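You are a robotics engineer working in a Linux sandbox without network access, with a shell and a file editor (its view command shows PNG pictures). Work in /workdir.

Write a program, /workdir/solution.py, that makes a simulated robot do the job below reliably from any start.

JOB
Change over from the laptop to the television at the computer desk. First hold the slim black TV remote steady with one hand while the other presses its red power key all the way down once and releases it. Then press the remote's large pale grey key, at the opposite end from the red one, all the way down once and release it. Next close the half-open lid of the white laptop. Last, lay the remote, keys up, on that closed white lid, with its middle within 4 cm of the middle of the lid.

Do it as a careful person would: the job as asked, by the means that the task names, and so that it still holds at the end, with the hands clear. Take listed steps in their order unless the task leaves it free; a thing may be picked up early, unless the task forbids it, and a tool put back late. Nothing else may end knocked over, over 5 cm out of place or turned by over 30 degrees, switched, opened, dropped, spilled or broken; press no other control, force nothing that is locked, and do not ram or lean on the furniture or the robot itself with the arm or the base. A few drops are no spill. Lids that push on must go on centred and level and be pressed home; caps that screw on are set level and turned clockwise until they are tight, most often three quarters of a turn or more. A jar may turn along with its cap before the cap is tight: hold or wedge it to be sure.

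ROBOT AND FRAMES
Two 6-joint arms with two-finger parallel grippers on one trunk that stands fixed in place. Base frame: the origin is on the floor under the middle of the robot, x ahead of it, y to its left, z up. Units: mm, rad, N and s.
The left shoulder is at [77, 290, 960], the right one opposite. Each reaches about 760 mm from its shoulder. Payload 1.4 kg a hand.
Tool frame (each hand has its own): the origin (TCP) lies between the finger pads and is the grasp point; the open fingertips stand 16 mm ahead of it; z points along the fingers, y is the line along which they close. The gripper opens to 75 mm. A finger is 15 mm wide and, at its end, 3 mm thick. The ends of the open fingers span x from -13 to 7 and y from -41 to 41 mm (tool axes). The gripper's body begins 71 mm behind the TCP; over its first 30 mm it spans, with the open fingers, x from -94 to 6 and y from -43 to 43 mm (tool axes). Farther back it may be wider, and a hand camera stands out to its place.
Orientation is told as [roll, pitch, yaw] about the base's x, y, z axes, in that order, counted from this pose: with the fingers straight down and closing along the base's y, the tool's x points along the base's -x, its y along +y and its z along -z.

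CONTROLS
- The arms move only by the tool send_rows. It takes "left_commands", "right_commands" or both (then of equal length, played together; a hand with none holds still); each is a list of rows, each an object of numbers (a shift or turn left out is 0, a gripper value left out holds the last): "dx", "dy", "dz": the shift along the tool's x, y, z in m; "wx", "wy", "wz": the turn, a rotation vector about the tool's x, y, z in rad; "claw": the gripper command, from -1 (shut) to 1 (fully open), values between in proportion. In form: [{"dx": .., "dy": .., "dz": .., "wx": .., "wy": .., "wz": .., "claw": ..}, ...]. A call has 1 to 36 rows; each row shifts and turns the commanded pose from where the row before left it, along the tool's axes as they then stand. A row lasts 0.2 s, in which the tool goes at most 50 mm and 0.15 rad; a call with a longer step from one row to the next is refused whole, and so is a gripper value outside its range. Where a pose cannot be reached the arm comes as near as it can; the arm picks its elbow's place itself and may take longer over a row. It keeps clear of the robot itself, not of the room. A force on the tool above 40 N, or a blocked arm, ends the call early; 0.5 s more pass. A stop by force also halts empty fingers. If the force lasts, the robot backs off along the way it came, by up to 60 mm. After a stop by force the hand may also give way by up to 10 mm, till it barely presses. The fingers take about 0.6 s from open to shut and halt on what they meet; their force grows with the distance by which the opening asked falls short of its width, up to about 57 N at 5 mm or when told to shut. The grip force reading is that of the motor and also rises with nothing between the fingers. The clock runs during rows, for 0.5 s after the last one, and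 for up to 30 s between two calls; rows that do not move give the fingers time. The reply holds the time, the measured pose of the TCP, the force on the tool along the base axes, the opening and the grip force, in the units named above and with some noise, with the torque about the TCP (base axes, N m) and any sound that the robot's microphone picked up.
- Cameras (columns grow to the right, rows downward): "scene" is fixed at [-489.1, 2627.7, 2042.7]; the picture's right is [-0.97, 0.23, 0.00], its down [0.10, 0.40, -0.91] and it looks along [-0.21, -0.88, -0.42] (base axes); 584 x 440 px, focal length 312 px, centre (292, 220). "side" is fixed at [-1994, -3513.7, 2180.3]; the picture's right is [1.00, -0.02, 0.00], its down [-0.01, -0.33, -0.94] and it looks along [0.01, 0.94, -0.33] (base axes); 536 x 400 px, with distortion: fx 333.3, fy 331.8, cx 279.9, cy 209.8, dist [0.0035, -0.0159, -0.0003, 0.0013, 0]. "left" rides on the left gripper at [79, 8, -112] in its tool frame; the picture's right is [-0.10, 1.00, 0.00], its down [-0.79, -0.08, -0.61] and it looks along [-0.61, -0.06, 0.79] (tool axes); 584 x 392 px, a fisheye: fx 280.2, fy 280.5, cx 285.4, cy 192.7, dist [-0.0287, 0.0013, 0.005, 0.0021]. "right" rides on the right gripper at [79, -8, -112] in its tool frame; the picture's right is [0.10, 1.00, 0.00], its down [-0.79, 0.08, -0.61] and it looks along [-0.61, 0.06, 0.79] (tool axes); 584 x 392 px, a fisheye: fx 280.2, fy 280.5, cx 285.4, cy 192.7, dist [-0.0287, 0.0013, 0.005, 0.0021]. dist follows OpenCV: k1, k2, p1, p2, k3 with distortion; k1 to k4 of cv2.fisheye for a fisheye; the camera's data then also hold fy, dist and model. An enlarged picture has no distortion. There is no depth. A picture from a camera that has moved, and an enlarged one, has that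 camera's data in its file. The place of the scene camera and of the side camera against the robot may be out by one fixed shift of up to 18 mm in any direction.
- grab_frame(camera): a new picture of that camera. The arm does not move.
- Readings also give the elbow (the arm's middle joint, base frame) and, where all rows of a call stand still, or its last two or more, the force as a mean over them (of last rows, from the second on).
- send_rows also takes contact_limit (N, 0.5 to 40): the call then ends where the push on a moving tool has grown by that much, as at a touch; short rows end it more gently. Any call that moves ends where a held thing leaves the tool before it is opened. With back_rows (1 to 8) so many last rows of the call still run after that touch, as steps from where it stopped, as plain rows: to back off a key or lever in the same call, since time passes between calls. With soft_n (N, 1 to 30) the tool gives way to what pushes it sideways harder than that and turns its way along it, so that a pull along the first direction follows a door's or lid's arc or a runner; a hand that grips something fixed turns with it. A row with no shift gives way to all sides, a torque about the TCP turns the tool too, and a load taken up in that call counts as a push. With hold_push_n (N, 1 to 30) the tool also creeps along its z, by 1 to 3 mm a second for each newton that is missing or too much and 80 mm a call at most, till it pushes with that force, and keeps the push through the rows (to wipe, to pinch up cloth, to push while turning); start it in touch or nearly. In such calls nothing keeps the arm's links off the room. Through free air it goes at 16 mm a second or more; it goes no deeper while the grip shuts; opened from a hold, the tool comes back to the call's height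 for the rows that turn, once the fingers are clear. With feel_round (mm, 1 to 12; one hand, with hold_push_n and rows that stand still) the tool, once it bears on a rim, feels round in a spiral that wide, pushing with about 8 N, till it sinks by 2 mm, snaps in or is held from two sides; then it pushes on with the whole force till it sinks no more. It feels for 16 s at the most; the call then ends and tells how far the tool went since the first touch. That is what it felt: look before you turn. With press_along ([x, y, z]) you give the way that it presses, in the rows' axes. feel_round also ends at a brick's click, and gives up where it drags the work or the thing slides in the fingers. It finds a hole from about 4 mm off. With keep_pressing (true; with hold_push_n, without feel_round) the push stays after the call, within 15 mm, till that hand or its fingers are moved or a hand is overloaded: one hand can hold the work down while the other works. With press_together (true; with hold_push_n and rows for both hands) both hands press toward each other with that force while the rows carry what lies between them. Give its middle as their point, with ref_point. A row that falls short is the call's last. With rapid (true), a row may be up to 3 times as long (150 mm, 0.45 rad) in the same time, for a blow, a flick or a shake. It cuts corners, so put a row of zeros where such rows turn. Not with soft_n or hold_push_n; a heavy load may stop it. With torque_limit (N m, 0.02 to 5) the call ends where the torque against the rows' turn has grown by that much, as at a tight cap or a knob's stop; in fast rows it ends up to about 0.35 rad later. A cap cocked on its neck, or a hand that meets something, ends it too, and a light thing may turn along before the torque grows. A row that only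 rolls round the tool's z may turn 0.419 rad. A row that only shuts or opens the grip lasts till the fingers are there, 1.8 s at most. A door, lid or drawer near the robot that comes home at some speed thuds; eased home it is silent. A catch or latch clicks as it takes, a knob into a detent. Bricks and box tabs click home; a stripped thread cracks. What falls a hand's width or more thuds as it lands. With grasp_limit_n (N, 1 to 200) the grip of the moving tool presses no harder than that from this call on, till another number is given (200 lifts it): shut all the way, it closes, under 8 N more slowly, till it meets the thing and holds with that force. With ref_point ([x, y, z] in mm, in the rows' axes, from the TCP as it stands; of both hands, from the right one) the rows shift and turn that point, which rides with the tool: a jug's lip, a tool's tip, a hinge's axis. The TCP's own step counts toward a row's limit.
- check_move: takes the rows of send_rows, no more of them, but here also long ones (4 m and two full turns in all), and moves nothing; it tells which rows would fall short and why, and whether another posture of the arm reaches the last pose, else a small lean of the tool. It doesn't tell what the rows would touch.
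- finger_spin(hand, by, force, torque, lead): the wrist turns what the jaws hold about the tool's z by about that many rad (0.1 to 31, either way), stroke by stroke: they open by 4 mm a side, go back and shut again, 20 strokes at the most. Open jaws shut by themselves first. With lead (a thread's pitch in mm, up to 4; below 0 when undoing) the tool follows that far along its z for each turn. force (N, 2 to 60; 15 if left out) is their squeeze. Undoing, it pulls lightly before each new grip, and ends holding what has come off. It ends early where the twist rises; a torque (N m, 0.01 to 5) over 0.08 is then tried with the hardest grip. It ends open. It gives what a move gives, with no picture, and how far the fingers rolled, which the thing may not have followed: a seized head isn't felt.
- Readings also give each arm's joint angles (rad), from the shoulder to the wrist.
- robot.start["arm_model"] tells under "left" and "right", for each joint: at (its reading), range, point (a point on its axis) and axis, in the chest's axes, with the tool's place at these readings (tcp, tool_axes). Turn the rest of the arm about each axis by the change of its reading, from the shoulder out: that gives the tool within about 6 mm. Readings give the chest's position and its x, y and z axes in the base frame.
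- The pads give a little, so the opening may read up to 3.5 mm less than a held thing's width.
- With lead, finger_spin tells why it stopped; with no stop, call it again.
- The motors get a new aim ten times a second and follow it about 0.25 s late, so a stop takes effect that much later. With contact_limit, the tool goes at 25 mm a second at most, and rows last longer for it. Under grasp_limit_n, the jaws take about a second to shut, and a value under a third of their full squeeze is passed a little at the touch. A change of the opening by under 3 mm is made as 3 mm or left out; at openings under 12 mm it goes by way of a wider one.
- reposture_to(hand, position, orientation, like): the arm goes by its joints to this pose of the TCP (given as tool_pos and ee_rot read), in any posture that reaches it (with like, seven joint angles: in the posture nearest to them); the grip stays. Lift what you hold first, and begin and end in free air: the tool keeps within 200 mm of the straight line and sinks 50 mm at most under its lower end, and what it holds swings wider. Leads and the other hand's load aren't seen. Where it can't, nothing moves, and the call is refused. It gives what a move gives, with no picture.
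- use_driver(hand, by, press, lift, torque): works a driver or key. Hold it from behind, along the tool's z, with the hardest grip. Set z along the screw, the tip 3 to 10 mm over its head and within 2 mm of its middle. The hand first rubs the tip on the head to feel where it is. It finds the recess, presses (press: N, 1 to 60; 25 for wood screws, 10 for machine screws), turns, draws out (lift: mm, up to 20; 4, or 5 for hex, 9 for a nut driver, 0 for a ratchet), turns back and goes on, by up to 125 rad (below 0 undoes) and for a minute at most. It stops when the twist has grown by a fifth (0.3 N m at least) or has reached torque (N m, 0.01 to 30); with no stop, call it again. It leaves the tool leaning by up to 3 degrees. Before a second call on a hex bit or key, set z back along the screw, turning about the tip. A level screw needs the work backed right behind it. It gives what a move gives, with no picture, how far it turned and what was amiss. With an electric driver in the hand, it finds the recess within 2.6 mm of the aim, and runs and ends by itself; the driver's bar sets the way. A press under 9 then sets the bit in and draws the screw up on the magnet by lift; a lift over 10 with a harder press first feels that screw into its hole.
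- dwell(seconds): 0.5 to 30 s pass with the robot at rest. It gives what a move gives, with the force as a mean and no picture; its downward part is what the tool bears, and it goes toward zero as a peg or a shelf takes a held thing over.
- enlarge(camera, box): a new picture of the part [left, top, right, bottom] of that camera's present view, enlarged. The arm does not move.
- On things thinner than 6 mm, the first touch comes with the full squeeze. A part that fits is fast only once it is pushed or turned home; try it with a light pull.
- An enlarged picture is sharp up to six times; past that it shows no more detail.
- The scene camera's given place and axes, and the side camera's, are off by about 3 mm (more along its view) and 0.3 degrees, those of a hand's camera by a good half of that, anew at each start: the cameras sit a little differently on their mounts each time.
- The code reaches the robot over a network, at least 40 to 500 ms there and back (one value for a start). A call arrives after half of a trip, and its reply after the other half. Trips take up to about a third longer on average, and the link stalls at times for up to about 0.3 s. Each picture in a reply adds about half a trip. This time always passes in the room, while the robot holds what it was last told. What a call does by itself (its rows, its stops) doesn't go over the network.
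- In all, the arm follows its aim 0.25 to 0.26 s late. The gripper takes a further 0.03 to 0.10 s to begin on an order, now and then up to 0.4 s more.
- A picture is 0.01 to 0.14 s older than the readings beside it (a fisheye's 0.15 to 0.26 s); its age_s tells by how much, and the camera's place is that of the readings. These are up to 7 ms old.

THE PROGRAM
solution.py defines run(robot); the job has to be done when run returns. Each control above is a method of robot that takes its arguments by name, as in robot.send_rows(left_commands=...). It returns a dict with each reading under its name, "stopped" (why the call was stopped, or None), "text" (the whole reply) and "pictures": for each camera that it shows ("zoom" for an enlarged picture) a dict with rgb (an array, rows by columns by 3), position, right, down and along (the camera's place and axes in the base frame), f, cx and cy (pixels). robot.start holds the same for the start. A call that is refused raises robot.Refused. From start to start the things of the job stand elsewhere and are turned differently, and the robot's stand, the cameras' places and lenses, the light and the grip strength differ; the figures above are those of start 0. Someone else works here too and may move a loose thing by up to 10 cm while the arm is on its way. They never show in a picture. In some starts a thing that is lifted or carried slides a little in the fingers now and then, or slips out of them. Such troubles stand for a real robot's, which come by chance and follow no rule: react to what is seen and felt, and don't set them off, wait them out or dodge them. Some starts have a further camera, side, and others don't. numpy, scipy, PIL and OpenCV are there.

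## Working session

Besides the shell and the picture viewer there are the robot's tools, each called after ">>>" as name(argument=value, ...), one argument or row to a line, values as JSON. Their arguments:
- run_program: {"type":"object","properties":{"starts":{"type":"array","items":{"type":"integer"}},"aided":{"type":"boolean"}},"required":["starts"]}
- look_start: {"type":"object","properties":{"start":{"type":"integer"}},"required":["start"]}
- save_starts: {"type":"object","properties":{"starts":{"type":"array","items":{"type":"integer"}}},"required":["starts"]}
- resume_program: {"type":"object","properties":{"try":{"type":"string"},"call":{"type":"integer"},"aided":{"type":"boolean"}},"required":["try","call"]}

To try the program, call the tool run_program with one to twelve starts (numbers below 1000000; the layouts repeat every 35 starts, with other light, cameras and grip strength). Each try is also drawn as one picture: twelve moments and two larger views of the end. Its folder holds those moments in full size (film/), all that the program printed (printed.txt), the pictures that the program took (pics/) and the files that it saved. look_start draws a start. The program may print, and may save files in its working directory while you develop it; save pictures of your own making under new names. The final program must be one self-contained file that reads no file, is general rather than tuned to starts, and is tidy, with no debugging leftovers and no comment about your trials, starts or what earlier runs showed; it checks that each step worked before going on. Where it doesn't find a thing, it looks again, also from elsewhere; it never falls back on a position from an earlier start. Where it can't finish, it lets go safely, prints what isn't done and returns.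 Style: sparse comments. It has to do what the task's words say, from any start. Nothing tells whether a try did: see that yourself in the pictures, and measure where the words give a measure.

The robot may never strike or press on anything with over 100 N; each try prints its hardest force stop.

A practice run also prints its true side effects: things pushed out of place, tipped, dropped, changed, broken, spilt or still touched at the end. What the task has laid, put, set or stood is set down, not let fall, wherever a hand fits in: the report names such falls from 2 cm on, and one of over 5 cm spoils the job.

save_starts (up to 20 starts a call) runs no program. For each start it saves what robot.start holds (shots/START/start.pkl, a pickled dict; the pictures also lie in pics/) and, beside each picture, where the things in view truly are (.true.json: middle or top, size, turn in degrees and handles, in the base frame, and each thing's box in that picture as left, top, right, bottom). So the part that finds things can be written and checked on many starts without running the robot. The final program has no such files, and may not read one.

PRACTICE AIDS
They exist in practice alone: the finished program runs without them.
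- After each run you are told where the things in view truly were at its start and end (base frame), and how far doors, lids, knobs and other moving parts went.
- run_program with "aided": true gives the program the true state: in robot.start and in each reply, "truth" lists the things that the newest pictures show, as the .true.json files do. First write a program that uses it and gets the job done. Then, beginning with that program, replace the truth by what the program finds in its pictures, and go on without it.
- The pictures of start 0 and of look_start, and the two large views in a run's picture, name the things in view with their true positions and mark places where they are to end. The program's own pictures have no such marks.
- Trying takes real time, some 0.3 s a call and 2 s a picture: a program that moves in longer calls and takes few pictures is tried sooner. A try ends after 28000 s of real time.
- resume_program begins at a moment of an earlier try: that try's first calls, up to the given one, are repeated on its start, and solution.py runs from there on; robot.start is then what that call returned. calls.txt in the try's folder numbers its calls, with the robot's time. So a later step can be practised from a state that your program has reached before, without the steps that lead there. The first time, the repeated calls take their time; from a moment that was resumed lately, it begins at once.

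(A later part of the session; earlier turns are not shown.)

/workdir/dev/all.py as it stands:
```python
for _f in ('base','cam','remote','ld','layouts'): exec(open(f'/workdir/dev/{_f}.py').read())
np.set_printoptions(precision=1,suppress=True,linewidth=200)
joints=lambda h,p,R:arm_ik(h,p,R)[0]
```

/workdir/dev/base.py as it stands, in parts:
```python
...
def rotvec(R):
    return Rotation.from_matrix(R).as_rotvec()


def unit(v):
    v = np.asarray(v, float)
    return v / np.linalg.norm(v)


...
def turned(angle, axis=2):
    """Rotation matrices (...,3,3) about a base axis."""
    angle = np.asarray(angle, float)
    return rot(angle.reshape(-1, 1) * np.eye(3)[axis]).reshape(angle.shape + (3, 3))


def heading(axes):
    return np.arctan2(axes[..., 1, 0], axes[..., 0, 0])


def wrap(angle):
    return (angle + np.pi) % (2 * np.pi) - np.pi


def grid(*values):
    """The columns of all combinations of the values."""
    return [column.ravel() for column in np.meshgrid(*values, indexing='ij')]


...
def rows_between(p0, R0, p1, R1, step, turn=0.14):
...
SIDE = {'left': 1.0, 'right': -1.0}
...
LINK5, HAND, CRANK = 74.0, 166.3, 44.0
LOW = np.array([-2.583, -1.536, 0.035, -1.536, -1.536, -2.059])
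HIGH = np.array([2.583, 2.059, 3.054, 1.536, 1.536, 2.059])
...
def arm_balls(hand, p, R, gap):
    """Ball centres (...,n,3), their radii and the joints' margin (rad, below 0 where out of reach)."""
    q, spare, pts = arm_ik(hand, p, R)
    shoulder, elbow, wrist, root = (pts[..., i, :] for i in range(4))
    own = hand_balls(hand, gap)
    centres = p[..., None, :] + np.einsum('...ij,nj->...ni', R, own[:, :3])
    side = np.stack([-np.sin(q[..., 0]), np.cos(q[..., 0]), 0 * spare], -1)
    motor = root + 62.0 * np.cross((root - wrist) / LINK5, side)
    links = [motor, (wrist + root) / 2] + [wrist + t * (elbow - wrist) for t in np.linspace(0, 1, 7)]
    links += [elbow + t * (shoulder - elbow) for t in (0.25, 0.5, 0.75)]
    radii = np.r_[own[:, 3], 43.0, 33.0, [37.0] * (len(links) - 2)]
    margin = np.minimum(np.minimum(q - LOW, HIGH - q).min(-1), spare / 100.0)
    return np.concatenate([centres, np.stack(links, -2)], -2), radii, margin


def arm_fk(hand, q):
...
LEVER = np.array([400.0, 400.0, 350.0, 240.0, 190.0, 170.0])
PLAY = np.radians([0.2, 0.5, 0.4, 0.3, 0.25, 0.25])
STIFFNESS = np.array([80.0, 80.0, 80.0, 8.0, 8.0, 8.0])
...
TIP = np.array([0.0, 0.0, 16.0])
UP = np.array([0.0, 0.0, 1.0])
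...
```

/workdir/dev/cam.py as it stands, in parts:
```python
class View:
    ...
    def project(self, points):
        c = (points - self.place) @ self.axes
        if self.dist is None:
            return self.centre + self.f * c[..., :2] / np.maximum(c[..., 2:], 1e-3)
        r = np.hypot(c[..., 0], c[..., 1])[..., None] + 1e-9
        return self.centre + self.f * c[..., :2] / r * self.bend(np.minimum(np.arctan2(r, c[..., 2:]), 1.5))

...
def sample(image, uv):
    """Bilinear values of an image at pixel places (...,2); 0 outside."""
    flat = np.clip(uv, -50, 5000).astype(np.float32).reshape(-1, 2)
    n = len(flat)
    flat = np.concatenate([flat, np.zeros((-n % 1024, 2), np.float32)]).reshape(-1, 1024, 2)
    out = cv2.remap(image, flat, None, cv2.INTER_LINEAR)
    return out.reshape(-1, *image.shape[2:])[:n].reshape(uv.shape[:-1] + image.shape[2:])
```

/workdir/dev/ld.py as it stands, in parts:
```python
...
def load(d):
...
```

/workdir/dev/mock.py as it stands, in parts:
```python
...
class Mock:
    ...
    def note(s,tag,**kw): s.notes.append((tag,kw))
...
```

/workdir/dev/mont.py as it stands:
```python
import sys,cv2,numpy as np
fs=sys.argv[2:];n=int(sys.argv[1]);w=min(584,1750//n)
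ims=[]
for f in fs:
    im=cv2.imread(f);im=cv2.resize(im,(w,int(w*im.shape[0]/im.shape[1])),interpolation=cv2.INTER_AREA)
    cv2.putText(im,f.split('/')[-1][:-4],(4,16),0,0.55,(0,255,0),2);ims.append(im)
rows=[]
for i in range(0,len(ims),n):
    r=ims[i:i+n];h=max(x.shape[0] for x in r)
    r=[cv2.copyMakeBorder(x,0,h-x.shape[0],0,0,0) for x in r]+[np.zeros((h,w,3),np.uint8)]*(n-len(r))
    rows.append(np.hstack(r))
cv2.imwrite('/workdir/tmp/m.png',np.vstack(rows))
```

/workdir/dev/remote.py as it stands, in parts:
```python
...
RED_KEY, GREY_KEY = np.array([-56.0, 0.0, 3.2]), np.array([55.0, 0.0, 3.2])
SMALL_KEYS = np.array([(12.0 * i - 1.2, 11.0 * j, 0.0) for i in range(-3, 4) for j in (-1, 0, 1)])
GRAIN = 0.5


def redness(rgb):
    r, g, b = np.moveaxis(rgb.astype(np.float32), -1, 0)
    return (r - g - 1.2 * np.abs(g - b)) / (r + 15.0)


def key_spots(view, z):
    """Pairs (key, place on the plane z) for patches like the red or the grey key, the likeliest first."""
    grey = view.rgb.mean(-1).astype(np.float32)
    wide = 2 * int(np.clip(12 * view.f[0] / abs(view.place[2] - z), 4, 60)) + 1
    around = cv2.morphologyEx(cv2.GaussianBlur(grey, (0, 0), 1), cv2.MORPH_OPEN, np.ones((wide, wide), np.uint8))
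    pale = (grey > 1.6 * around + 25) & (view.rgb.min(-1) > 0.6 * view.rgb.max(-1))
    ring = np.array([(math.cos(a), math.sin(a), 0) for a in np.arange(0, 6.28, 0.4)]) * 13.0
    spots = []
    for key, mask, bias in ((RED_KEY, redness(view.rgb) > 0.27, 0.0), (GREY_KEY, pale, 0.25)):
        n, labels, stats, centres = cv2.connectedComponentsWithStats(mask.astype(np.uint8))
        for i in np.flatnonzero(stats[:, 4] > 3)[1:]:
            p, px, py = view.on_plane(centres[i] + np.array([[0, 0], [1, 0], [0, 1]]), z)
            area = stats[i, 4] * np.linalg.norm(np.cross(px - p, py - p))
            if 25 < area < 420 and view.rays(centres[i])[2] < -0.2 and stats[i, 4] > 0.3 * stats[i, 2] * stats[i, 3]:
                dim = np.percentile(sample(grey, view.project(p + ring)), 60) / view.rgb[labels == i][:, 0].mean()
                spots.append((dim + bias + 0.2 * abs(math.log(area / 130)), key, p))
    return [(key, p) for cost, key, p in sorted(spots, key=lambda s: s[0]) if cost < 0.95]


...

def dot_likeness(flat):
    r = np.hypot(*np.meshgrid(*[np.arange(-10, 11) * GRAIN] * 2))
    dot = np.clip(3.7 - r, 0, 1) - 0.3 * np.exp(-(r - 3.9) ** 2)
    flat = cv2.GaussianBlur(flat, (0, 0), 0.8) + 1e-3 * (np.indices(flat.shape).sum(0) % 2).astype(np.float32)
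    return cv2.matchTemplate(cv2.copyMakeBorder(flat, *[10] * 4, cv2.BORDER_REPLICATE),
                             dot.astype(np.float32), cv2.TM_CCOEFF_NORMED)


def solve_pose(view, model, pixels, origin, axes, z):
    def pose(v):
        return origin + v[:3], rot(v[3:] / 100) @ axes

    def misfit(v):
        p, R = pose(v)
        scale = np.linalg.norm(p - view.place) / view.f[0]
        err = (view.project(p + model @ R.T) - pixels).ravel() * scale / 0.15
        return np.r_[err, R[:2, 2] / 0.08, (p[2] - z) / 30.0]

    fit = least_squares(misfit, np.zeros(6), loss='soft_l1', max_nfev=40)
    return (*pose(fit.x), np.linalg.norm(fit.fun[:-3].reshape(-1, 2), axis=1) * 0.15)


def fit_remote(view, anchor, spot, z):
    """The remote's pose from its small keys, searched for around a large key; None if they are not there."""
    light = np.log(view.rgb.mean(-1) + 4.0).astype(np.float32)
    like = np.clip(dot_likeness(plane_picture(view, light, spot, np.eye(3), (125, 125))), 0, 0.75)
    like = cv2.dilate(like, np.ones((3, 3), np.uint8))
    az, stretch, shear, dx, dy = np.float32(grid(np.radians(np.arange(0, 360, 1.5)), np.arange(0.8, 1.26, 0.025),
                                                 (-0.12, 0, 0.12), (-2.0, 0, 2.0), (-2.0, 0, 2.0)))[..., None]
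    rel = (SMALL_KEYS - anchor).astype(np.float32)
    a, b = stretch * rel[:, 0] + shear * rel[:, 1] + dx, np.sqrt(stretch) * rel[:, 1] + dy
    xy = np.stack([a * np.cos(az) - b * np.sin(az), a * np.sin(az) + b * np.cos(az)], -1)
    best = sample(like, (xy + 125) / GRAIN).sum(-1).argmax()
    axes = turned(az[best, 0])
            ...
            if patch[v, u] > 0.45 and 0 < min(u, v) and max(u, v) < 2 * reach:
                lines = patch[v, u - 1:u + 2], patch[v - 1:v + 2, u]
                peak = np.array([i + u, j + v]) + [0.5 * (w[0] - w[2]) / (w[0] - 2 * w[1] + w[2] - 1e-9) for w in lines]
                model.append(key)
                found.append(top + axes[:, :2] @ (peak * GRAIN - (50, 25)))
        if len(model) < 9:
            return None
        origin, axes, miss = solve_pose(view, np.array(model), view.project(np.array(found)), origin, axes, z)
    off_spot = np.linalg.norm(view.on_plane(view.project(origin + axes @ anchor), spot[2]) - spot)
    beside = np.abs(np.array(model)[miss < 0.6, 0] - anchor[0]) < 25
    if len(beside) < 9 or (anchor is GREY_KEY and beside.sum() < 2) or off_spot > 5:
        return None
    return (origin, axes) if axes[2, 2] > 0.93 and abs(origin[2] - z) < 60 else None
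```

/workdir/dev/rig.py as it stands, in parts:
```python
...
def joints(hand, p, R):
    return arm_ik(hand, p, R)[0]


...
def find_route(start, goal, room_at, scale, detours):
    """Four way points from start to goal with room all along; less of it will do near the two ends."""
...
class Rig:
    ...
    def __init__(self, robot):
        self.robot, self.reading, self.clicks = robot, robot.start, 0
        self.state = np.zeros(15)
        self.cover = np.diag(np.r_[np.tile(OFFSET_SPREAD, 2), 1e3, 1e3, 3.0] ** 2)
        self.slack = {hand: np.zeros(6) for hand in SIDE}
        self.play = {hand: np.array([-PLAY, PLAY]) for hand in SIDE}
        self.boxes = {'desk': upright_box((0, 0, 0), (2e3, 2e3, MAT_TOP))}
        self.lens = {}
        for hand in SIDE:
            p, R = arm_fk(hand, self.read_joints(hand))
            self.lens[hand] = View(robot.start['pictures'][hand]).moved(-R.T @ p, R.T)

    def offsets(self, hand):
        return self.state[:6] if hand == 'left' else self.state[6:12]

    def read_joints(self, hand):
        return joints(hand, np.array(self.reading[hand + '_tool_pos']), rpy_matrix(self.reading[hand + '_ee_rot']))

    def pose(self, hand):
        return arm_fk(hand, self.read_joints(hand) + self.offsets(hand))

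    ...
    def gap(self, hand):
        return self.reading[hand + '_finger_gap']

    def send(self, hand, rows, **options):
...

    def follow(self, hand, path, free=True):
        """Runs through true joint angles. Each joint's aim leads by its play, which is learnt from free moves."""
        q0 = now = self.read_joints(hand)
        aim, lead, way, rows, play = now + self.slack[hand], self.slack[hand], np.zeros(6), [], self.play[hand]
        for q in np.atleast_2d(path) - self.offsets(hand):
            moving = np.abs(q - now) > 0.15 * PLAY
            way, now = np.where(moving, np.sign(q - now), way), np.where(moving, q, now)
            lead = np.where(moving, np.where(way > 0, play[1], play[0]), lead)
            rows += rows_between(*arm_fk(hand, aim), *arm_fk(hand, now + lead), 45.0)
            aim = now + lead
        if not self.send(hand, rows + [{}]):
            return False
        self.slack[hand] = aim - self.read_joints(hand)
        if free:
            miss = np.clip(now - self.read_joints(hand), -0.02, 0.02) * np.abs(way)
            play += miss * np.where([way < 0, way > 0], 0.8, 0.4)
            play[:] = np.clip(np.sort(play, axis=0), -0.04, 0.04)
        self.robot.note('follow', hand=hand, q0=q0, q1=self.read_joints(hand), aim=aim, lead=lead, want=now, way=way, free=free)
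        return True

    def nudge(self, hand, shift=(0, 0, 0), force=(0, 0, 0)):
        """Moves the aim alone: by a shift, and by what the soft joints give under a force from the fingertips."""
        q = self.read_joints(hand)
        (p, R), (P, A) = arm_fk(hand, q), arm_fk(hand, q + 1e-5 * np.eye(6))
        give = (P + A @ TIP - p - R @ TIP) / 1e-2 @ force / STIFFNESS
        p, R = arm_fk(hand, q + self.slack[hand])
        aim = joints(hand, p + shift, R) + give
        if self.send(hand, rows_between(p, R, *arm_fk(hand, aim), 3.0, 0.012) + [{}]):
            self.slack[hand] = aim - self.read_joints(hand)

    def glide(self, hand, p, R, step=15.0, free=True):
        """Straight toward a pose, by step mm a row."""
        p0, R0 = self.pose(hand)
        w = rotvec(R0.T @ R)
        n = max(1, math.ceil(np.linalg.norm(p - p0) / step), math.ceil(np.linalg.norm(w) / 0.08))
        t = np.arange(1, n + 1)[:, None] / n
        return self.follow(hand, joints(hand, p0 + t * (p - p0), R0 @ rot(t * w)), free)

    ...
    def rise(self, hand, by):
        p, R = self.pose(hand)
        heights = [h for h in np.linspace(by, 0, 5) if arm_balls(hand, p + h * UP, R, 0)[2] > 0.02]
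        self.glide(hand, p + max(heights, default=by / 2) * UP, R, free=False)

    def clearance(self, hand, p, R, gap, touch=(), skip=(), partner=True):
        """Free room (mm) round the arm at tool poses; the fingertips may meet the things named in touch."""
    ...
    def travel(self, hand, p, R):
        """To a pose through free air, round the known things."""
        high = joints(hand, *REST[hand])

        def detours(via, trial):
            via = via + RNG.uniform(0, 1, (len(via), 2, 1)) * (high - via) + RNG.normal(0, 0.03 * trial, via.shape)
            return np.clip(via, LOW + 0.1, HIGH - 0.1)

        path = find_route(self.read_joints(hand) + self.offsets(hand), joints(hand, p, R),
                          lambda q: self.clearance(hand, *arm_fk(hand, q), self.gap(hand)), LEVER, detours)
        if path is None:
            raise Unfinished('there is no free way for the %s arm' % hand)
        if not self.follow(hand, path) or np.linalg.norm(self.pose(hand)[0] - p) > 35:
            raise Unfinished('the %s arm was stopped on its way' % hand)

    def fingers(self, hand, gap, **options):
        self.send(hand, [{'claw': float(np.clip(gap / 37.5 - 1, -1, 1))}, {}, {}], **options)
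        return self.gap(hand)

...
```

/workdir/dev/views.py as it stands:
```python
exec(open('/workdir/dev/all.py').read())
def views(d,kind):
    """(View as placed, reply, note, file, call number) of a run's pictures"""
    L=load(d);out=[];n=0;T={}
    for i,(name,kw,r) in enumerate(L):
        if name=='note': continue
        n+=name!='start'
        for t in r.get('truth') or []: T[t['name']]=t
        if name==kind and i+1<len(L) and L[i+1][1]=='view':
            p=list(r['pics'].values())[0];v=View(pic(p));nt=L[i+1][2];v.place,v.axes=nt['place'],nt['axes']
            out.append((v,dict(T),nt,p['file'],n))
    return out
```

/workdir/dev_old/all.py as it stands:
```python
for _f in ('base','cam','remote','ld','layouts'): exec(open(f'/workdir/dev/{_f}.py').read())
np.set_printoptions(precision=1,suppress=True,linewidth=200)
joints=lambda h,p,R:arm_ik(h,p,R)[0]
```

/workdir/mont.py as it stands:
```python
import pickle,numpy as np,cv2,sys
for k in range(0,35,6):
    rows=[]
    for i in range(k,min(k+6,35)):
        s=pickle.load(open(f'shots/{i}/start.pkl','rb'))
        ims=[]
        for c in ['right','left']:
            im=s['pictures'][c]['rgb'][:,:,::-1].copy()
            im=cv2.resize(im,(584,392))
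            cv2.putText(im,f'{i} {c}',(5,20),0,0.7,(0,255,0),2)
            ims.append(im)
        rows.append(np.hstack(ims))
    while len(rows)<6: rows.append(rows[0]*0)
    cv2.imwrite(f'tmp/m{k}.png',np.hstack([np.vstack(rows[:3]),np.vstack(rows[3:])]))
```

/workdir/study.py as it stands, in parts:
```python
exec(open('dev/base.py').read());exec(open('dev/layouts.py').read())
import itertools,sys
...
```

View /workdir/tmp/m.png

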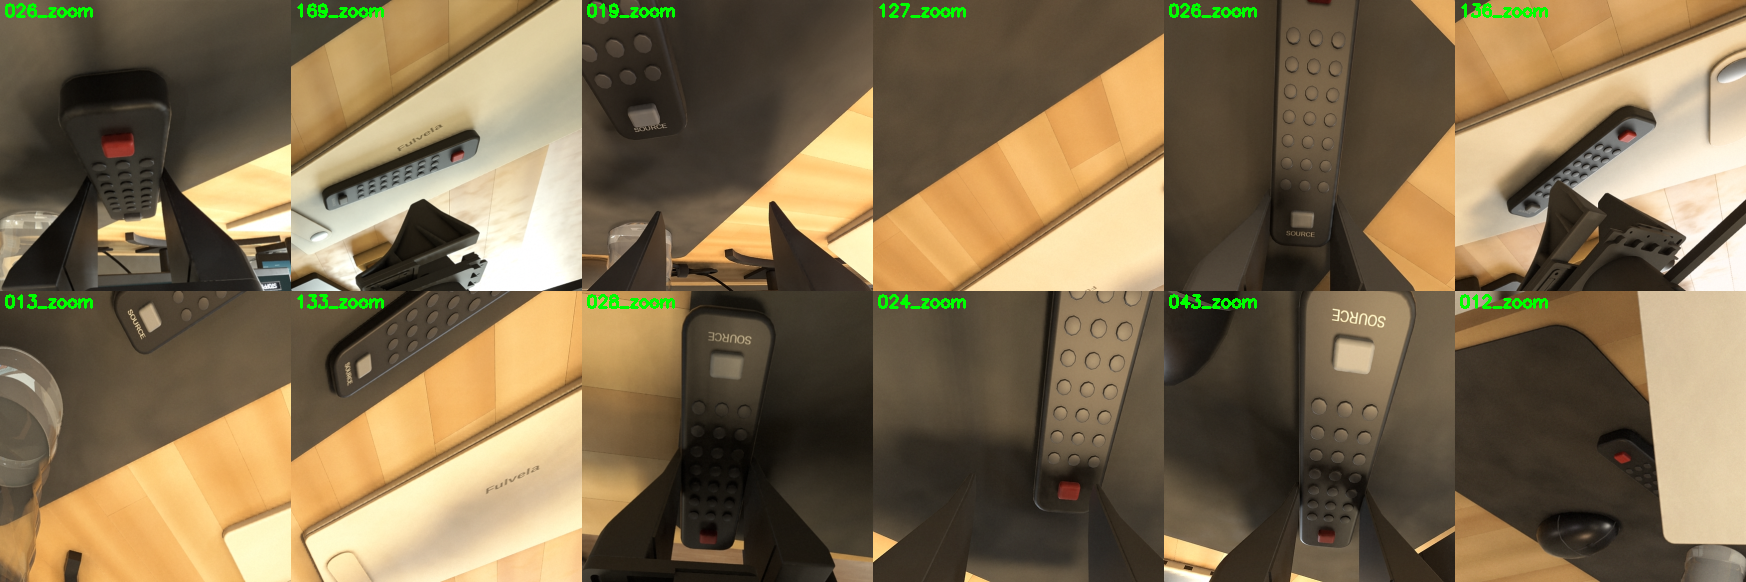

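```bash
cd /workdir && cp dev/remote.py tmp/remote_old.py && python3 - <<'E'
s=open('dev/remote.py').read()
a=s.index("def dot_likeness");b=s.index("def solve_pose")
s=s[:a]+'''def dot_likeness(flat):
    """How much each place looks like a small key: a pale disc, or in glare and shade a round outline."""
    x, y = np.meshgrid(*[np.arange(-10, 11, dtype=np.float32) * GRAIN] * 2)
    r = np.hypot(x, y)
    dot = np.clip(3.7 - r, 0, 1) - 0.3 * np.exp(-(r - 3.9) ** 2)
    flat = cv2.GaussianBlur(flat, (0, 0), 0.8) + 1e-3 * (np.indices(flat.shape).sum(0) % 2).astype(np.float32)
    disc = cv2.matchTemplate(cv2.copyMakeBorder(flat, *[10] * 4, cv2.BORDER_REPLICATE), dot, cv2.TM_CCOEFF_NORMED)
    gx, gy = cv2.Sobel(flat, -1, 1, 0), cv2.Sobel(flat, -1, 0, 1)
    size = np.hypot(gx, gy) + 1e-6
    ring = np.exp(-(r - 3.4) ** 2) / (r ** 2 + 1e-6)
    outline = cv2.filter2D((gx ** 2 - gy ** 2) / size, -1, ring * (x ** 2 - y ** 2)) + cv2.filter2D(2 * gx * gy / size, -1, ring * 2 * x * y)
    outline /= cv2.filter2D(size + 0.02, -1, (r < 5) * (0.75 * ring * r ** 2 + 0.15).astype(np.float32))
    return np.maximum(disc, outline)


'''+s[b:]
s=s.replace("25 < area < 420","25 < area < 650").replace("if cost < 0.95]","if cost < (1.6 if key is RED_KEY else 0.95)]")
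open('dev/remote.py','w').write(s)
E
cat > tmp/b.py <<'E'
import sys
exec(open('/workdir/dev/views.py').read())
old=dict(globals());exec(open('/workdir/tmp/remote_old.py').read(),old)
def go(G,v,z):
    for k,s in G['key_spots'](v,z+2)[:4]:
        f=G['fit_remote'](v,k,s,z)
        if f: return f
D=[];cnt={}
for d in sorted(glob.glob('/workdir/runs/018_*'))[int(sys.argv[1])::2]:
    for v,T,nt,f,n in views(d,'enlarge'):
        t=T['tv remote'];z=t['centre'][2]+9
        a,b=go(old,v,z),go(globals(),v,z);key=(a is not None,b is not None);cnt[key]=cnt.get(key,0)+1
        if a and b: D.append(np.r_[(b[0]-a[0])@a[1],np.degrees(rotvec(a[1].T@b[1]))])
        if a and not b: print('lost',f[14:])
        if not a and not b: print('none',f[18:],end='; ')
        if b and (not a or np.abs(D[-1]).max()>3):
            print('new' if not a else 'dif %s'%D[-1],f[14:],b[0]-t['centre']-9*UP,round(np.degrees(wrap(heading(b[1])-np.radians(t['yaw']-90))),1),round(np.degrees(np.arccos(b[1][2,2])),1),flush=True)
print(cnt,np.percentile(np.abs(D),[50,95],axis=0))
E
(timeout 560 python3 tmp/b.py 0 > tmp/o0 2>&1 &); timeout 560 python3 tmp/b.py 1 > tmp/o1 2>&1; sleep 20; cat tmp/o0 tmp/o1
```

```text
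none start1/pics/026_zoom.png; none start1/pics/029_zoom.png; none start1/pics/031_zoom.png; lost 018_start1/pics/037_zoom.png
none start1/pics/169_zoom.png; dif [ 0.3 -0.7 -2.   4.5  1.2  1. ] 018_start20/pics/023_zoom.png [-6.2  3.7 -1.9] 0.1 0.5
new 018_start20/pics/026_zoom.png [-5.   0.6 -2. ] 0.4 0.2
dif [ 0.4 -0.6 -1.9  4.   0.8  0.8] 018_start20/pics/058_zoom.png [-3.3 -0.9 -0.3] -0.1 0.6
new 018_start20/pics/136_zoom.png [ 1.6 -6.5  4. ] -0.5 5.6
new 018_start20/pics/139_zoom.png [ 2.  -2.   6.1] 0.5 2.0
dif [-2.8 -0.9  3.8  0.6  1.1  0.3] 018_start20/pics/144_zoom.png [ 1.8 -2.3 -0.6] -1.0 0.6
dif [ 1.   0.1 -0.6  4.9 -3.5  0.1] 018_start27/pics/026_zoom.png [-1.2 -1.  -0.6] -1.2 4.1
new 018_start27/pics/028_zoom.png [-1.3 -1.1  1. ] -1.2 5.0
dif [ 0.4 -0.7 -1.8 -4.4 -5.8  1.6] 018_start27/pics/033_zoom.png [-0.4 -0.8 -0.1] -1.4 4.4
dif [-1.3 -0.1 -1.8  1.7  3.2 -0. ] 018_start27/pics/036_zoom.png [-0.3  0.1 -1.5] -1.9 0.2
dif [-0.9 -0.2 -1.1  2.2  3.7  0. ] 018_start27/pics/039_zoom.png [-0.2  0.9 -1.4] -1.3 3.8
dif [ 0.4  0.5 -1.7 -3.7  2.5 -0. ] 018_start27/pics/047_zoom.png [-2.4 -6.3 -4.7] -1.5 1.6
none start27/pics/129_zoom.png; lost 018_start27/pics/162_zoom.png
new 018_start33/pics/024_zoom.png [ 7.1 10.1 -1.3] 0.8 1.5
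new 018_start33/pics/026_zoom.png [ 6.9 10.3 -0.7] 0.8 1.0
new 018_start33/pics/043_zoom.png [ 6.8 11.2  0.2] 1.4 0.4
lost 018_start33/pics/167_zoom.png
lost 018_start33/pics/169_zoom.png
lost 018_start33/pics/172_zoom.png
lost 018_start33/pics/176_zoom.png
lost 018_start33/pics/183_zoom.png
dif [ 0.7  0.1 -3.   0.1 -2.2  0. ] 018_start8/pics/019_zoom.png [ 6.5  4.3 -0.2] 0.5 1.4
dif [ 0.9  0.1 -3.2 -0.3 -2.7 -0.2] 018_start8/pics/021_zoom.png [ 5.9  5.1 -1.4] 0.7 0.4
none start8/pics/110_zoom.png; {(True, True): 130, (False, False): 6, (True, False): 7, (False, True): 7} [[0.2 0.1 0.2 0.2 0.2 0. ]
 [0.9 0.6 2.5 2.4 2.6 0.5]]
none start14/pics/019_zoom.png; none start14/pics/021_zoom.png; dif [ 0.4 -0.2 -2.2  3.5 -1.5  0.7] 018_start14/pics/032_zoom.png [-4.3  1.4 -2.6] 0.2 1.7
none start14/pics/127_zoom.png; none start22/pics/013_zoom.png; none start22/pics/014_zoom.png; none start22/pics/015_zoom.png; dif [ 0.8 -0.  -3.9  0.4 -3.   0.1] 018_start22/pics/049_zoom.png [ 4.3 -1.6  0.6] 0.1 1.4
dif [ 1.  -0.  -4.2  0.7 -4.   0.2] 018_start22/pics/051_zoom.png [ 2.8 -0.9 -2.1] 0.2 1.6
dif [ 0.8 -0.  -3.9  0.4 -2.4  0.1] 018_start22/pics/085_zoom.png [ 3.8 -1.1 -3.1] 0.3 2.4
new 018_start22/pics/133_zoom.png [ 4.2 -9.2 -5.7] -0.1 0.7
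none start3/pics/146_zoom.png; none start3/pics/155_zoom.png; none start3/pics/162_zoom.png; none start3/pics/170_zoom.png; none start3/pics/177_zoom.png; none start3/pics/185_zoom.png; none start3/pics/193_zoom.png; none start3/pics/200_zoom.png; dif [-5.3 -3.1  4.5  0.2  0.6  0.4] 018_start6/pics/006_zoom.png [-18.3  12.  -10.6] 0.2 3.6
none start6/pics/012_zoom.png; none start6/pics/013_zoom.png; none start6/pics/014_zoom.png; none start6/pics/153_zoom.png; none start6/pics/161_zoom.png; none start6/pics/170_zoom.png; none start6/pics/177_zoom.png; none start6/pics/186_zoom.png; none start6/pics/194_zoom.png; none start6/pics/201_zoom.png; none start6/pics/209_zoom.png; none start9/pics/021_zoom.png; none start9/pics/033_zoom.png; none start9/pics/042_zoom.png; none start9/pics/051_zoom.png; none start9/pics/063_zoom.png; none start9/pics/071_zoom.png; none start9/pics/080_zoom.png; none start9/pics/089_zoom.png; none start9/pics/097_zoom.png; none start9/pics/105_zoom.png; {(True, True): 154, (False, False): 35, (False, True): 1} [[0.4 0.1 0.5 0.2 0.3 0.1]
 [1.9 0.3 1.7 0.8 2.  0.3]]
```

```bash
cd /workdir && python3 - <<'E'
s=open('dev/remote.py').read()
a=s.index("def dot_likeness");b=s.index("def solve_pose")
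s=s[:a]+'''def disc_likeness(flat):
    r = np.hypot(*KEY_PATCH)
    dot = np.clip(3.7 - r, 0, 1) - 0.3 * np.exp(-(r - 3.9) ** 2)
    flat = cv2.GaussianBlur(flat, (0, 0), 0.8) + 1e-3 * (np.indices(flat.shape).sum(0) % 2).astype(np.float32)
    return cv2.matchTemplate(cv2.copyMakeBorder(flat, *[10] * 4, cv2.BORDER_REPLICATE), dot, cv2.TM_CCOEFF_NORMED)


def ring_likeness(flat):
    """In glare and in shade the small keys show by their outlines alone."""
    x, y = KEY_PATCH
    r = np.hypot(x, y) + 1e-3
    ring = np.exp(-(r - 3.4) ** 2)
    flat = cv2.GaussianBlur(flat, (0, 0), 0.8)
    gx, gy = cv2.Sobel(flat, -1, 1, 0), cv2.Sobel(flat, -1, 0, 1)
    size = np.hypot(gx, gy) + 1e-6
    radial = (cv2.filter2D((gx ** 2 - gy ** 2) / size, -1, ring * (x ** 2 - y ** 2) / r ** 2)
              + cv2.filter2D(2 * gx * gy / size, -1, ring * 2 * x * y / r ** 2))
    return radial / cv2.filter2D(size + 0.02, -1, (r < 5) * (0.75 * ring + 0.15))


'''+s[b:]
s=s.replace("GRAIN = 0.5\n","GRAIN = 0.5\nKEY_PATCH = np.meshgrid(*[np.arange(-10, 11, dtype=np.float32) * GRAIN] * 2)\n")
s=s.replace("def fit_remote(view, anchor, spot, z):","def fit_remote(view, anchor, spot, z, likeness):").replace("dot_likeness(plane","likeness(plane")
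s=s.replace("    return (origin, axes) if axes","    global Q; Q=(len(beside),np.sqrt((miss**2).mean()))\n    return (origin, axes) if axes")
open('dev/remote.py','w').write(s)
E
cat > tmp/b.py <<'E'
import sys
exec(open('/workdir/dev/views.py').read())
def go(lk,v,z):
    for k,s in key_spots(v,z+2)[:4]:
        f=fit_remote(v,k,s,z,lk)
        if f: return (*f,*Q)
D=[]
for d in sorted(glob.glob('/workdir/runs/018_*'))[int(sys.argv[1])::2]:
    for v,T,nt,f,n in views(d,'enlarge'):
        t=T['tv remote'];z=t['centre'][2]+9
        D.append((f,n,nt,t,go(disc_likeness,v,z),go(ring_likeness,v,z)))
pickle.dump(D,open('/workdir/tmp/D%s.pkl'%sys.argv[1],'wb'))
E
(timeout 560 python3 tmp/b.py 0 > tmp/o0 2>&1 &); timeout 560 python3 tmp/b.py 1 > tmp/o1 2>&1; sleep 20; cat tmp/o0 tmp/o1
cat > tmp/c.py <<'E'
exec(open('/workdir/dev/views.py').read())
D=sum([pickle.load(open(f'/workdir/tmp/D{i}.pkl','rb')) for i in (0,1)],[])
import collections
print(collections.Counter((d[4] is not None,d[5] is not None) for d in D))
B=[d for d in D if d[4] and d[5] and d[1]>30 and not 30<d[2]['gap']<45]
for k in (4,5):
    X=np.array([(d[k][0][2]-d[3]['centre'][2]-9,np.degrees(np.arccos(d[k][1][2,2])),d[k][2],d[k][3]) for d in B])
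    print('z,tilt,n,rms',np.round(np.percentile(X,[5,25,50,75,95],axis=0).T,2).tolist())
for d in D:
    if d[5] and not d[4]: print(d[0][18:],d[5][0]-d[3]['centre']-9*UP,round(np.degrees(np.arccos(d[5][1][2,2])),1),d[5][2],round(d[5][3],2))
print([d[0][18:].replace('/pics','').replace('_zoom.png','') for d in D if not d[4] and not d[5]])
E
python3 tmp/c.py
```

```text
Counter({(True, True): 284, (False, False): 41, (False, True): 8, (True, False): 7})
z,tilt,n,rms [[-2.91, -0.97, -0.1, 1.0, 3.53], [0.2, 0.38, 0.52, 0.88, 1.94], [14.0, 19.0, 21.0, 21.0, 21.0], [0.05, 0.07, 0.11, 0.15, 0.25]]
z,tilt,n,rms [[-2.42, -0.66, -0.03, 0.97, 3.54], [0.11, 0.25, 0.52, 0.99, 2.28], [19.0, 21.0, 21.0, 21.0, 21.0], [0.04, 0.07, 0.12, 0.19, 0.32]]
start20/pics/026_zoom.png [-5.   0.6 -2. ] 0.2 21 0.29
start20/pics/136_zoom.png [ 1.4 -6.6  4.2] 5.6 11 0.84
start20/pics/139_zoom.png [ 2.9 -0.9  5. ] 2.1 12 0.37
start27/pics/028_zoom.png [-1.3 -1.1  0.9] 5.0 12 0.65
start33/pics/024_zoom.png [ 7.1 10.1 -1.3] 1.5 18 0.15
start33/pics/026_zoom.png [ 6.9 10.3 -0.7] 1.0 18 0.16
start33/pics/043_zoom.png [ 6.8 11.2  0.2] 0.4 17 0.46
start22/pics/133_zoom.png [ 4.2 -9.2 -5.7] 0.7 11 0.26
['start1/026', 'start1/029', 'start1/031', 'start1/169', 'start27/129', 'start8/110', 'start14/019', 'start14/021', 'start14/127', 'start22/013', 'start22/014', 'start22/015', 'start3/146', 'start3/155', 'start3/162', 'start3/170', 'start3/177', 'start3/185', 'start3/193', 'start3/200', 'start6/012', 'start6/013', 'start6/014', 'start6/153', 'start6/161', 'start6/170', 'start6/177', 'start6/186', 'start6/194', 'start6/201', 'start6/209', 'start9/021', 'start9/033', 'start9/042', 'start9/051', 'start9/063', 'start9/071', 'start9/080', 'start9/089', 'start9/097', 'start9/105']
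```

```bash
cd /workdir && cat > tmp/a.py <<'E'
exec(open('/workdir/dev/views.py').read())
for d,names in(('018_start6',['153','161']),('018_start3',['146']),('018_start9',['021','033']),('018_start1',['026','169'])):
    for v,T,nt,f,n in views('/workdir/runs/'+d,'enlarge'):
        if os.path.basename(f)[:3] not in names: continue
        st=nt['state'];o=np.r_[st[12:14],760];A=turned(st[14])
        if '169' in f: o=np.array(T['tv remote']['centre'])+9*UP;A=turned(np.radians(T['tv remote']['yaw']-90))
        sp=key_spots(v,o[2]+2)
        uv=v.project(o+A@RED_KEY).astype(int);rd=redness(v.rgb)[max(uv[1]-25,0):uv[1]+25,max(uv[0]-25,0):uv[0]+25]
        print(f[14:],[('r' if k is RED_KEY else 'g',((s-o)@A)[:2].round()) for k,s in sp],'red max',rd.max().round(2) if rd.size else None,(rd>.27).sum())
        for k in(RED_KEY,GREY_KEY):
            for lk in(disc_likeness,ring_likeness):
                r=fit_remote(v,k,o+A@k,o[2],lk);print('    ',r and ((r[0]-o)@A,Q),end='')
        print()
E
python3 tmp/a.py
```

```text
018_start6/pics/153_zoom.png [] red max 0.48 272
     None     None     (array([ 0.3,  2.8, -2. ]), (13, np.float64(0.07262853228166523)))     None
018_start6/pics/161_zoom.png [('g', array([ 97., -30.])), ('g', array([-159., -190.])), ('g', array([-18.,  30.]))] red max 0.49 275
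     None     None     (array([-0.3,  1.8, -1.8]), (9, np.float64(0.06810886917672401)))     None
018_start3/pics/146_zoom.png [('r', array([-77., -46.])), ('r', array([-51.,   0.]))] red max 0.52 337
     None     None     (array([16.3,  3. ,  6.6]), (14, np.float64(0.4601453012180997)))     None
018_start9/pics/021_zoom.png [('r', array([-56.,  -0.])), ('g', array([57., 85.])), ('g', array([64., 68.]))] red max 0.57 1949
     (array([ 2.8, -0.6,  1. ]), (21, np.float64(0.10064369342661197)))     (array([-0.2, -0.8,  1.9]), (21, np.float64(0.09655320697248523)))     None     None
018_start9/pics/033_zoom.png [('r', array([-57.,   0.])), ('g', array([54., 86.])), ('g', array([94., 55.])), ('g', array([60., 70.]))] red max 0.57 1854
     (array([1.5, 0. , 0.9]), (21, np.float64(0.09768488382180093)))     (array([-1.8, -0. ,  1.9]), (21, np.float64(0.09128221160552966)))     None     None
018_start1/pics/026_zoom.png [('r', array([-59.,  -1.]))] red max 0.57 1735
     None     (array([-1.4, -1.2, -0.6]), (18, np.float64(0.3231254980188116)))     None     None
018_start1/pics/169_zoom.png [('g', array([-259.,  530.])), ('g', array([ 48., 300.])), ('g', array([ 69., -17.])), ('r', array([-51.,  -6.]))] red max 0.56 293
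     None     None     None     None
```

```bash
cd /workdir && python3 - <<'E'
s=open('dev/remote.py').read()
s=s.replace("for cost, key, p in sorted(spots, key=lambda s: s[0]) if cost < (1.6 if key is RED_KEY else 0.95)]","for cost, key, p in sorted(spots, key=lambda s: s[0]) if cost < 0.95 or key is RED_KEY]")
a=s.index("    off_spot = ")
s=s[:a]+'''    to_key = origin + axes @ anchor - view.place
    off_spot = np.linalg.norm(np.cross(to_key, unit(spot - view.place)))
    beside = np.abs(np.array(model)[miss < 0.6, 0] - anchor[0]) < 25
    if len(beside) < 9 or (anchor is GREY_KEY and beside.sum() < 2) or off_spot > 4.5 or axes[2, 2] < 0.93 or abs(origin[2] - z) > 60:
        return None
    return len(beside) - 8 * np.sqrt((miss ** 2).mean()), origin, axes


def remote_pose(view, z):
    """Origin and axes of the remote in a close view, or None."""
    for key, spot in key_spots(view, z + 2)[:4]:
        fits = [fit for likeness in (disc_likeness, ring_likeness) if (fit := fit_remote(view, key, spot, z, likeness))]
        if fits:
            return max(fits, key=lambda fit: fit[0])[1:]
    return None
'''
s=s.replace('''"""The remote's pose from its small keys, searched for around a large key; None if they are not there."""''','''"""Worth, origin and axes of a fit to the small keys, searched for around a large key; None if they are not there."""''')
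open('dev/remote.py','w').write(s)

s=open('dev/base.py').read()
s=s.replace("PLAY = np.radians([0.2, 0.5, 0.4, 0.3, 0.25, 0.25])","PLAY = np.radians([0.2, 0.7, 0.4, 0.25, 0.3, 0.3])")
s=s.replace("spare / 100.0)","(spare - 4) / 150.0)")
open('dev/base.py','w').write(s)

s=open('dev/rig.py').read()
s=s.replace("self.play = {hand: np.array([-PLAY, PLAY]) for hand in SIDE}","self.sag = {hand: np.zeros(6) for hand in SIDE}")
a=s.index("    def follow(");b=s.index("    def glide(")
s=s[:a]+'''    def follow(self, hand, path, free=True):
        """Runs through true joint angles. Each joint's aim leads by its play and by a sag learnt from free moves."""
        start = now = self.read_joints(hand)
        aim, lead, moved, rows = now + self.slack[hand], self.slack[hand], False, []
        for q in np.atleast_2d(path) - self.offsets(hand):
            moving = np.abs(q - now) > 0.15 * PLAY
            play = PLAY * np.sign(q - now) * np.minimum(0.45 + np.abs(q - start) / 0.014, 1)
            lead, now, moved = np.where(moving, self.sag[hand] + play, lead), np.where(moving, q, now), moved | moving
            rows += rows_between(*arm_fk(hand, aim), *arm_fk(hand, now + lead), 45.0)
            aim = now + lead
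        if not self.send(hand, rows + [{}]):
            return False
        self.slack[hand] = aim - self.read_joints(hand)
        if free:
            self.sag[hand] += 0.6 * np.clip(now - self.read_joints(hand), -0.02, 0.02) * moved
        self.robot.note('follow', hand=hand, q0=start, q1=self.read_joints(hand), aim=aim, lead=lead, want=now, free=free)
        return True

    def nudge(self, hand, *steps):
        """Moves the aim alone, without a stop; a step is a shift and a growth (N) of the fingertips' downward push."""
        q = self.read_joints(hand)
        (p, R), (P, A) = arm_fk(hand, q), arm_fk(hand, q + 1e-5 * np.eye(6))
        give = -(P + A @ TIP - p - R @ TIP)[:, 2] / 1e-2 / STIFFNESS
        aim, rows = q + self.slack[hand], []
        for shift, push in steps:
            p, R = arm_fk(hand, aim)
            aim = joints(hand, p + shift, R) + push * give
            rows += rows_between(p, R, *arm_fk(hand, aim), 5.0, 0.02)
        if self.send(hand, rows + [{}]):
            self.slack[hand] = aim - self.read_joints(hand)

'''+s[b:]
a=s.index("        path = find_route(self.read_joints(hand)");b=s.index("    def fingers(")
s=s[:a]+'''        for _ in range(3):
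            path = find_route(self.read_joints(hand) + self.offsets(hand), joints(hand, p, R),
                              lambda q: self.clearance(hand, *arm_fk(hand, q), self.gap(hand)), LEVER, detours)
            if path is None:
                return False
            if self.follow(hand, path):
                return np.linalg.norm(self.pose(hand)[0] - p) < 35
            if self.reading['stopped']:
                self.rise(hand, 30)
        return False

'''+s[b:]
s=s.replace('''"""To a pose through free air, round the known things."""''','''"""To a pose through free air, round the known things; False if it did not get there."""''')
s=s.replace("return np.clip(via, LOW + 0.1, HIGH - 0.1)","return np.clip(via, LOW + 0.1, HIGH - 0.1)")
open('dev/rig.py','w').write(s)
s=open('dev/base.py').read()
s=s.replace("LOW = np.array([-2.583, -1.536, 0.035,","LOW = np.array([-2.583, -1.536, 0.42,")
open('dev/base.py','w').write(s)
E
cd runs; for s in 3 14; do ls 018_start$s/pics/*_{left,right}.png | grep -v 000_ | sort | tail -10; done > ../tmp/l.txt; python3 ../dev/mont.py 5 $(ls 018_start14/pics/*_{left,right}.png | grep -v 000_ | sort | sed -n '3,20p') $(ls 018_start33/pics/*_{left,right}.png | grep -v 000_ | sort | sed -n '3,10p')
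```

```text
(no output)
```

View /workdir/tmp/m.png

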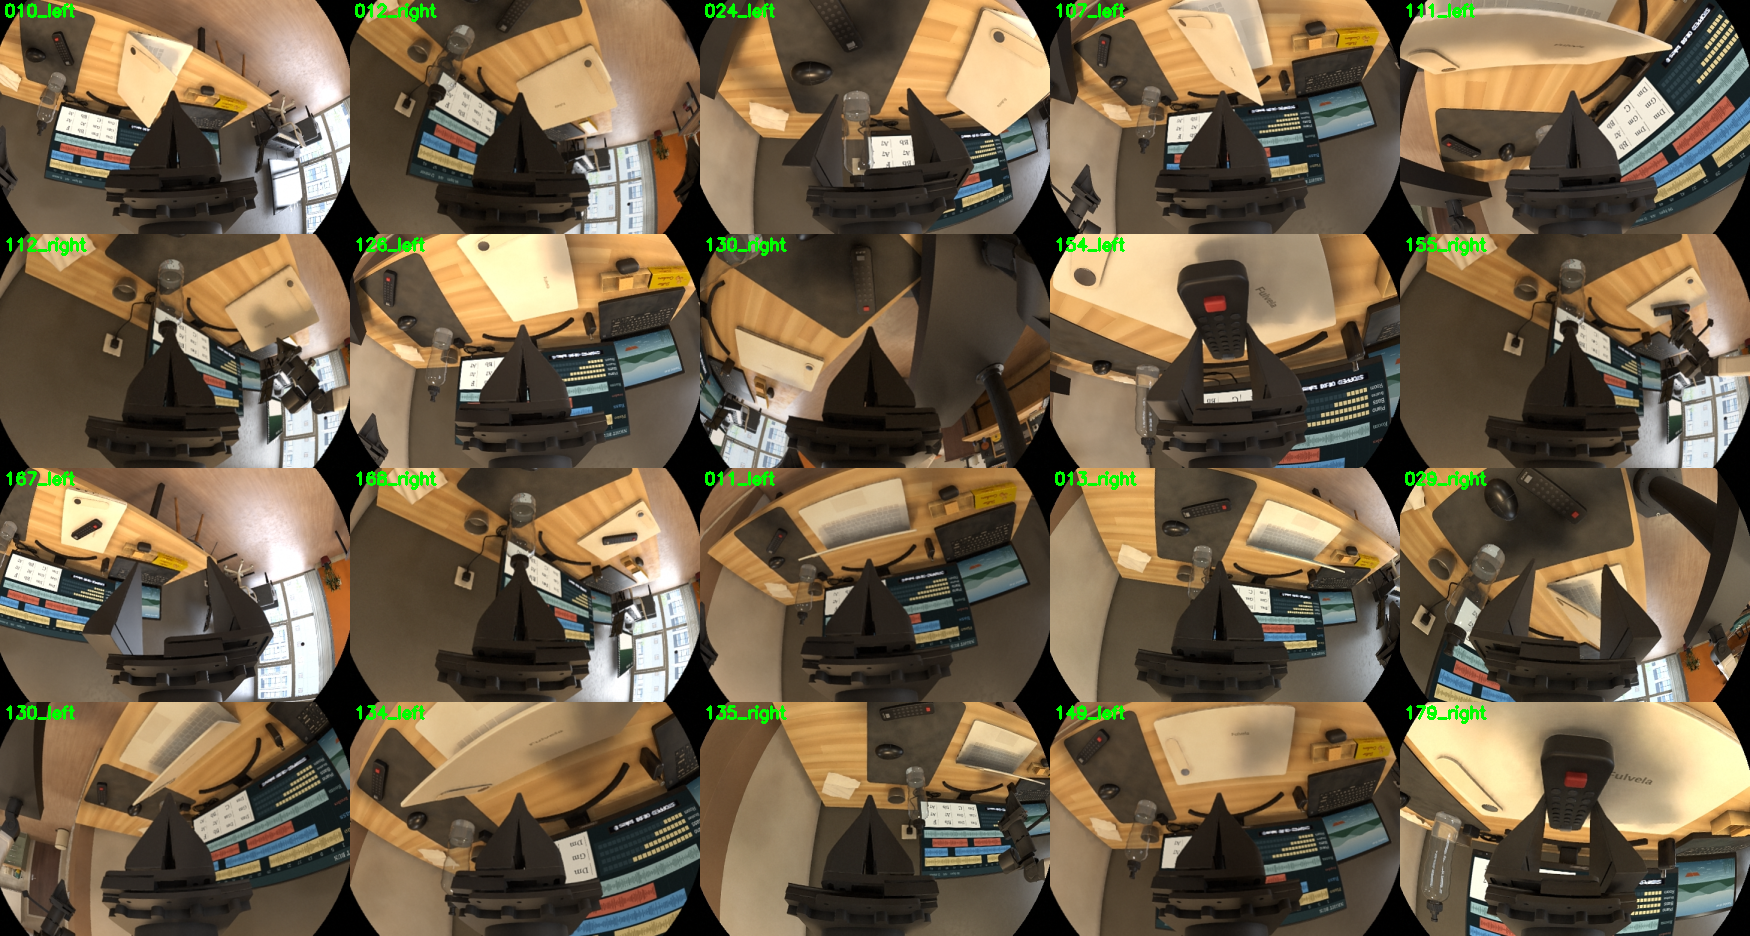

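```bash
cd /workdir && cat > tmp/a.py <<'E'
exec(open('/workdir/dev/views.py').read())
ims=[]
for d in sorted(glob.glob('/workdir/runs/018_*')):
    V=[x for x in views(d,'grab_frame')]
    for v,T,nt,f,n in V[2:4]:
        L=np.log(cv2.GaussianBlur(v.rgb.astype(np.float32),(0,0),0.8)+3)
        F=np.stack([L[...,1]-L[...,0],L[...,2]-L[...,1],L[...,1]],-1)
        x,y=grid(np.arange(250,800,8.),np.arange(-450,450,8.));uv=v.project(np.c_[x,y,0*x+740]);S=sample(F,uv)
        S=S[(S[:,2]>4.2)&(S[:,0]<-.1)];S=S[S[:,2]>np.percentile(S[:,2],30)];w=np.median(S[(S[:,1]<np.percentile(S[:,1],45))],0)
        pale=np.clip(np.minimum((F[...,0]-w[0])/.12,(F[...,1]-w[1])/.18),0,1)*np.clip((F[...,2]-w[2]+.75)/.3,0,1)
        dark=np.clip((w[2]-F[...,2]-.45)/.3,0,1)
        print(f[14:],w.round(2).tolist())
        ims.append(cv2.resize((np.stack([dark*.6,pale,pale],-1)*255).astype(np.uint8)[:300],(350,180),interpolation=cv2.INTER_AREA))
cv2.imwrite('/workdir/tmp/m.png',np.vstack([np.hstack(ims[i:i+5]) for i in range(0,20,5)]))
E
python3 tmp/a.py | head -20 | tr '\n' ' '
```

```text
018_start1/pics/010_left.png [-0.27000001072883606, -0.550000011920929, 4.889999866485596] 018_start1/pics/012_right.png [-0.23000000417232513, -0.5199999809265137, 5.0] 018_start14/pics/010_left.png [-0.3199999928474426, -0.5600000023841858, 5.150000095367432] 018_start14/pics/012_right.png [-0.28999999165534973, -0.550000011920929, 5.070000171661377] 018_start20/pics/011_left.png [-0.25, -0.5199999809265137, 4.869999885559082] 018_start20/pics/013_right.png [-0.1899999976158142, -0.3199999928474426, 5.170000076293945] 018_start22/pics/010_left.png [-0.3199999928474426, -0.6200000047683716, 5.099999904632568] 018_start22/pics/012_right.png [-0.28999999165534973, -0.550000011920929, 5.159999847412109] 018_start27/pics/011_left.png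 [-0.3100000023841858, -0.6299999952316284, 4.929999828338623] 018_start27/pics/013_right.png [-0.25999999046325684, -0.550000011920929, 4.96999979019165] 018_start3/pics/011_left.png [-0.30000001192092896, -0.5600000023841858, 5.119999885559082] 018_start3/pics/013_right.png [-0.28999999165534973, -0.5600000023841858, 5.010000228881836] 018_start33/pics/011_left.png [-0.3400000035762787, -0.6100000143051147, 4.820000171661377] 018_start33/pics/013_right.png [-0.3100000023841858, -0.6000000238418579, 5.039999961853027] 018_start6/pics/011_left.png [-0.2800000011920929, -0.49000000953674316, 4.739999771118164] 018_start6/pics/015_right.png [-0.3199999928474426, -0.5199999809265137, 4.840000152587891] 018_start8/pics/010_left.png [-0.3400000035762787, -0.6299999952316284, 4.840000152587891] 018_start8/pics/012_right.png [-0.2800000011920929, -0.5199999809265137, 5.199999809265137] 018_start9/pics/010_left.png [-0.3199999928474426, -0.6299999952316284, 5.039999961853027] 018_start9/pics/013_right.png [-0.3400000035762787, -0.6200000047683716, 5.0] 
```

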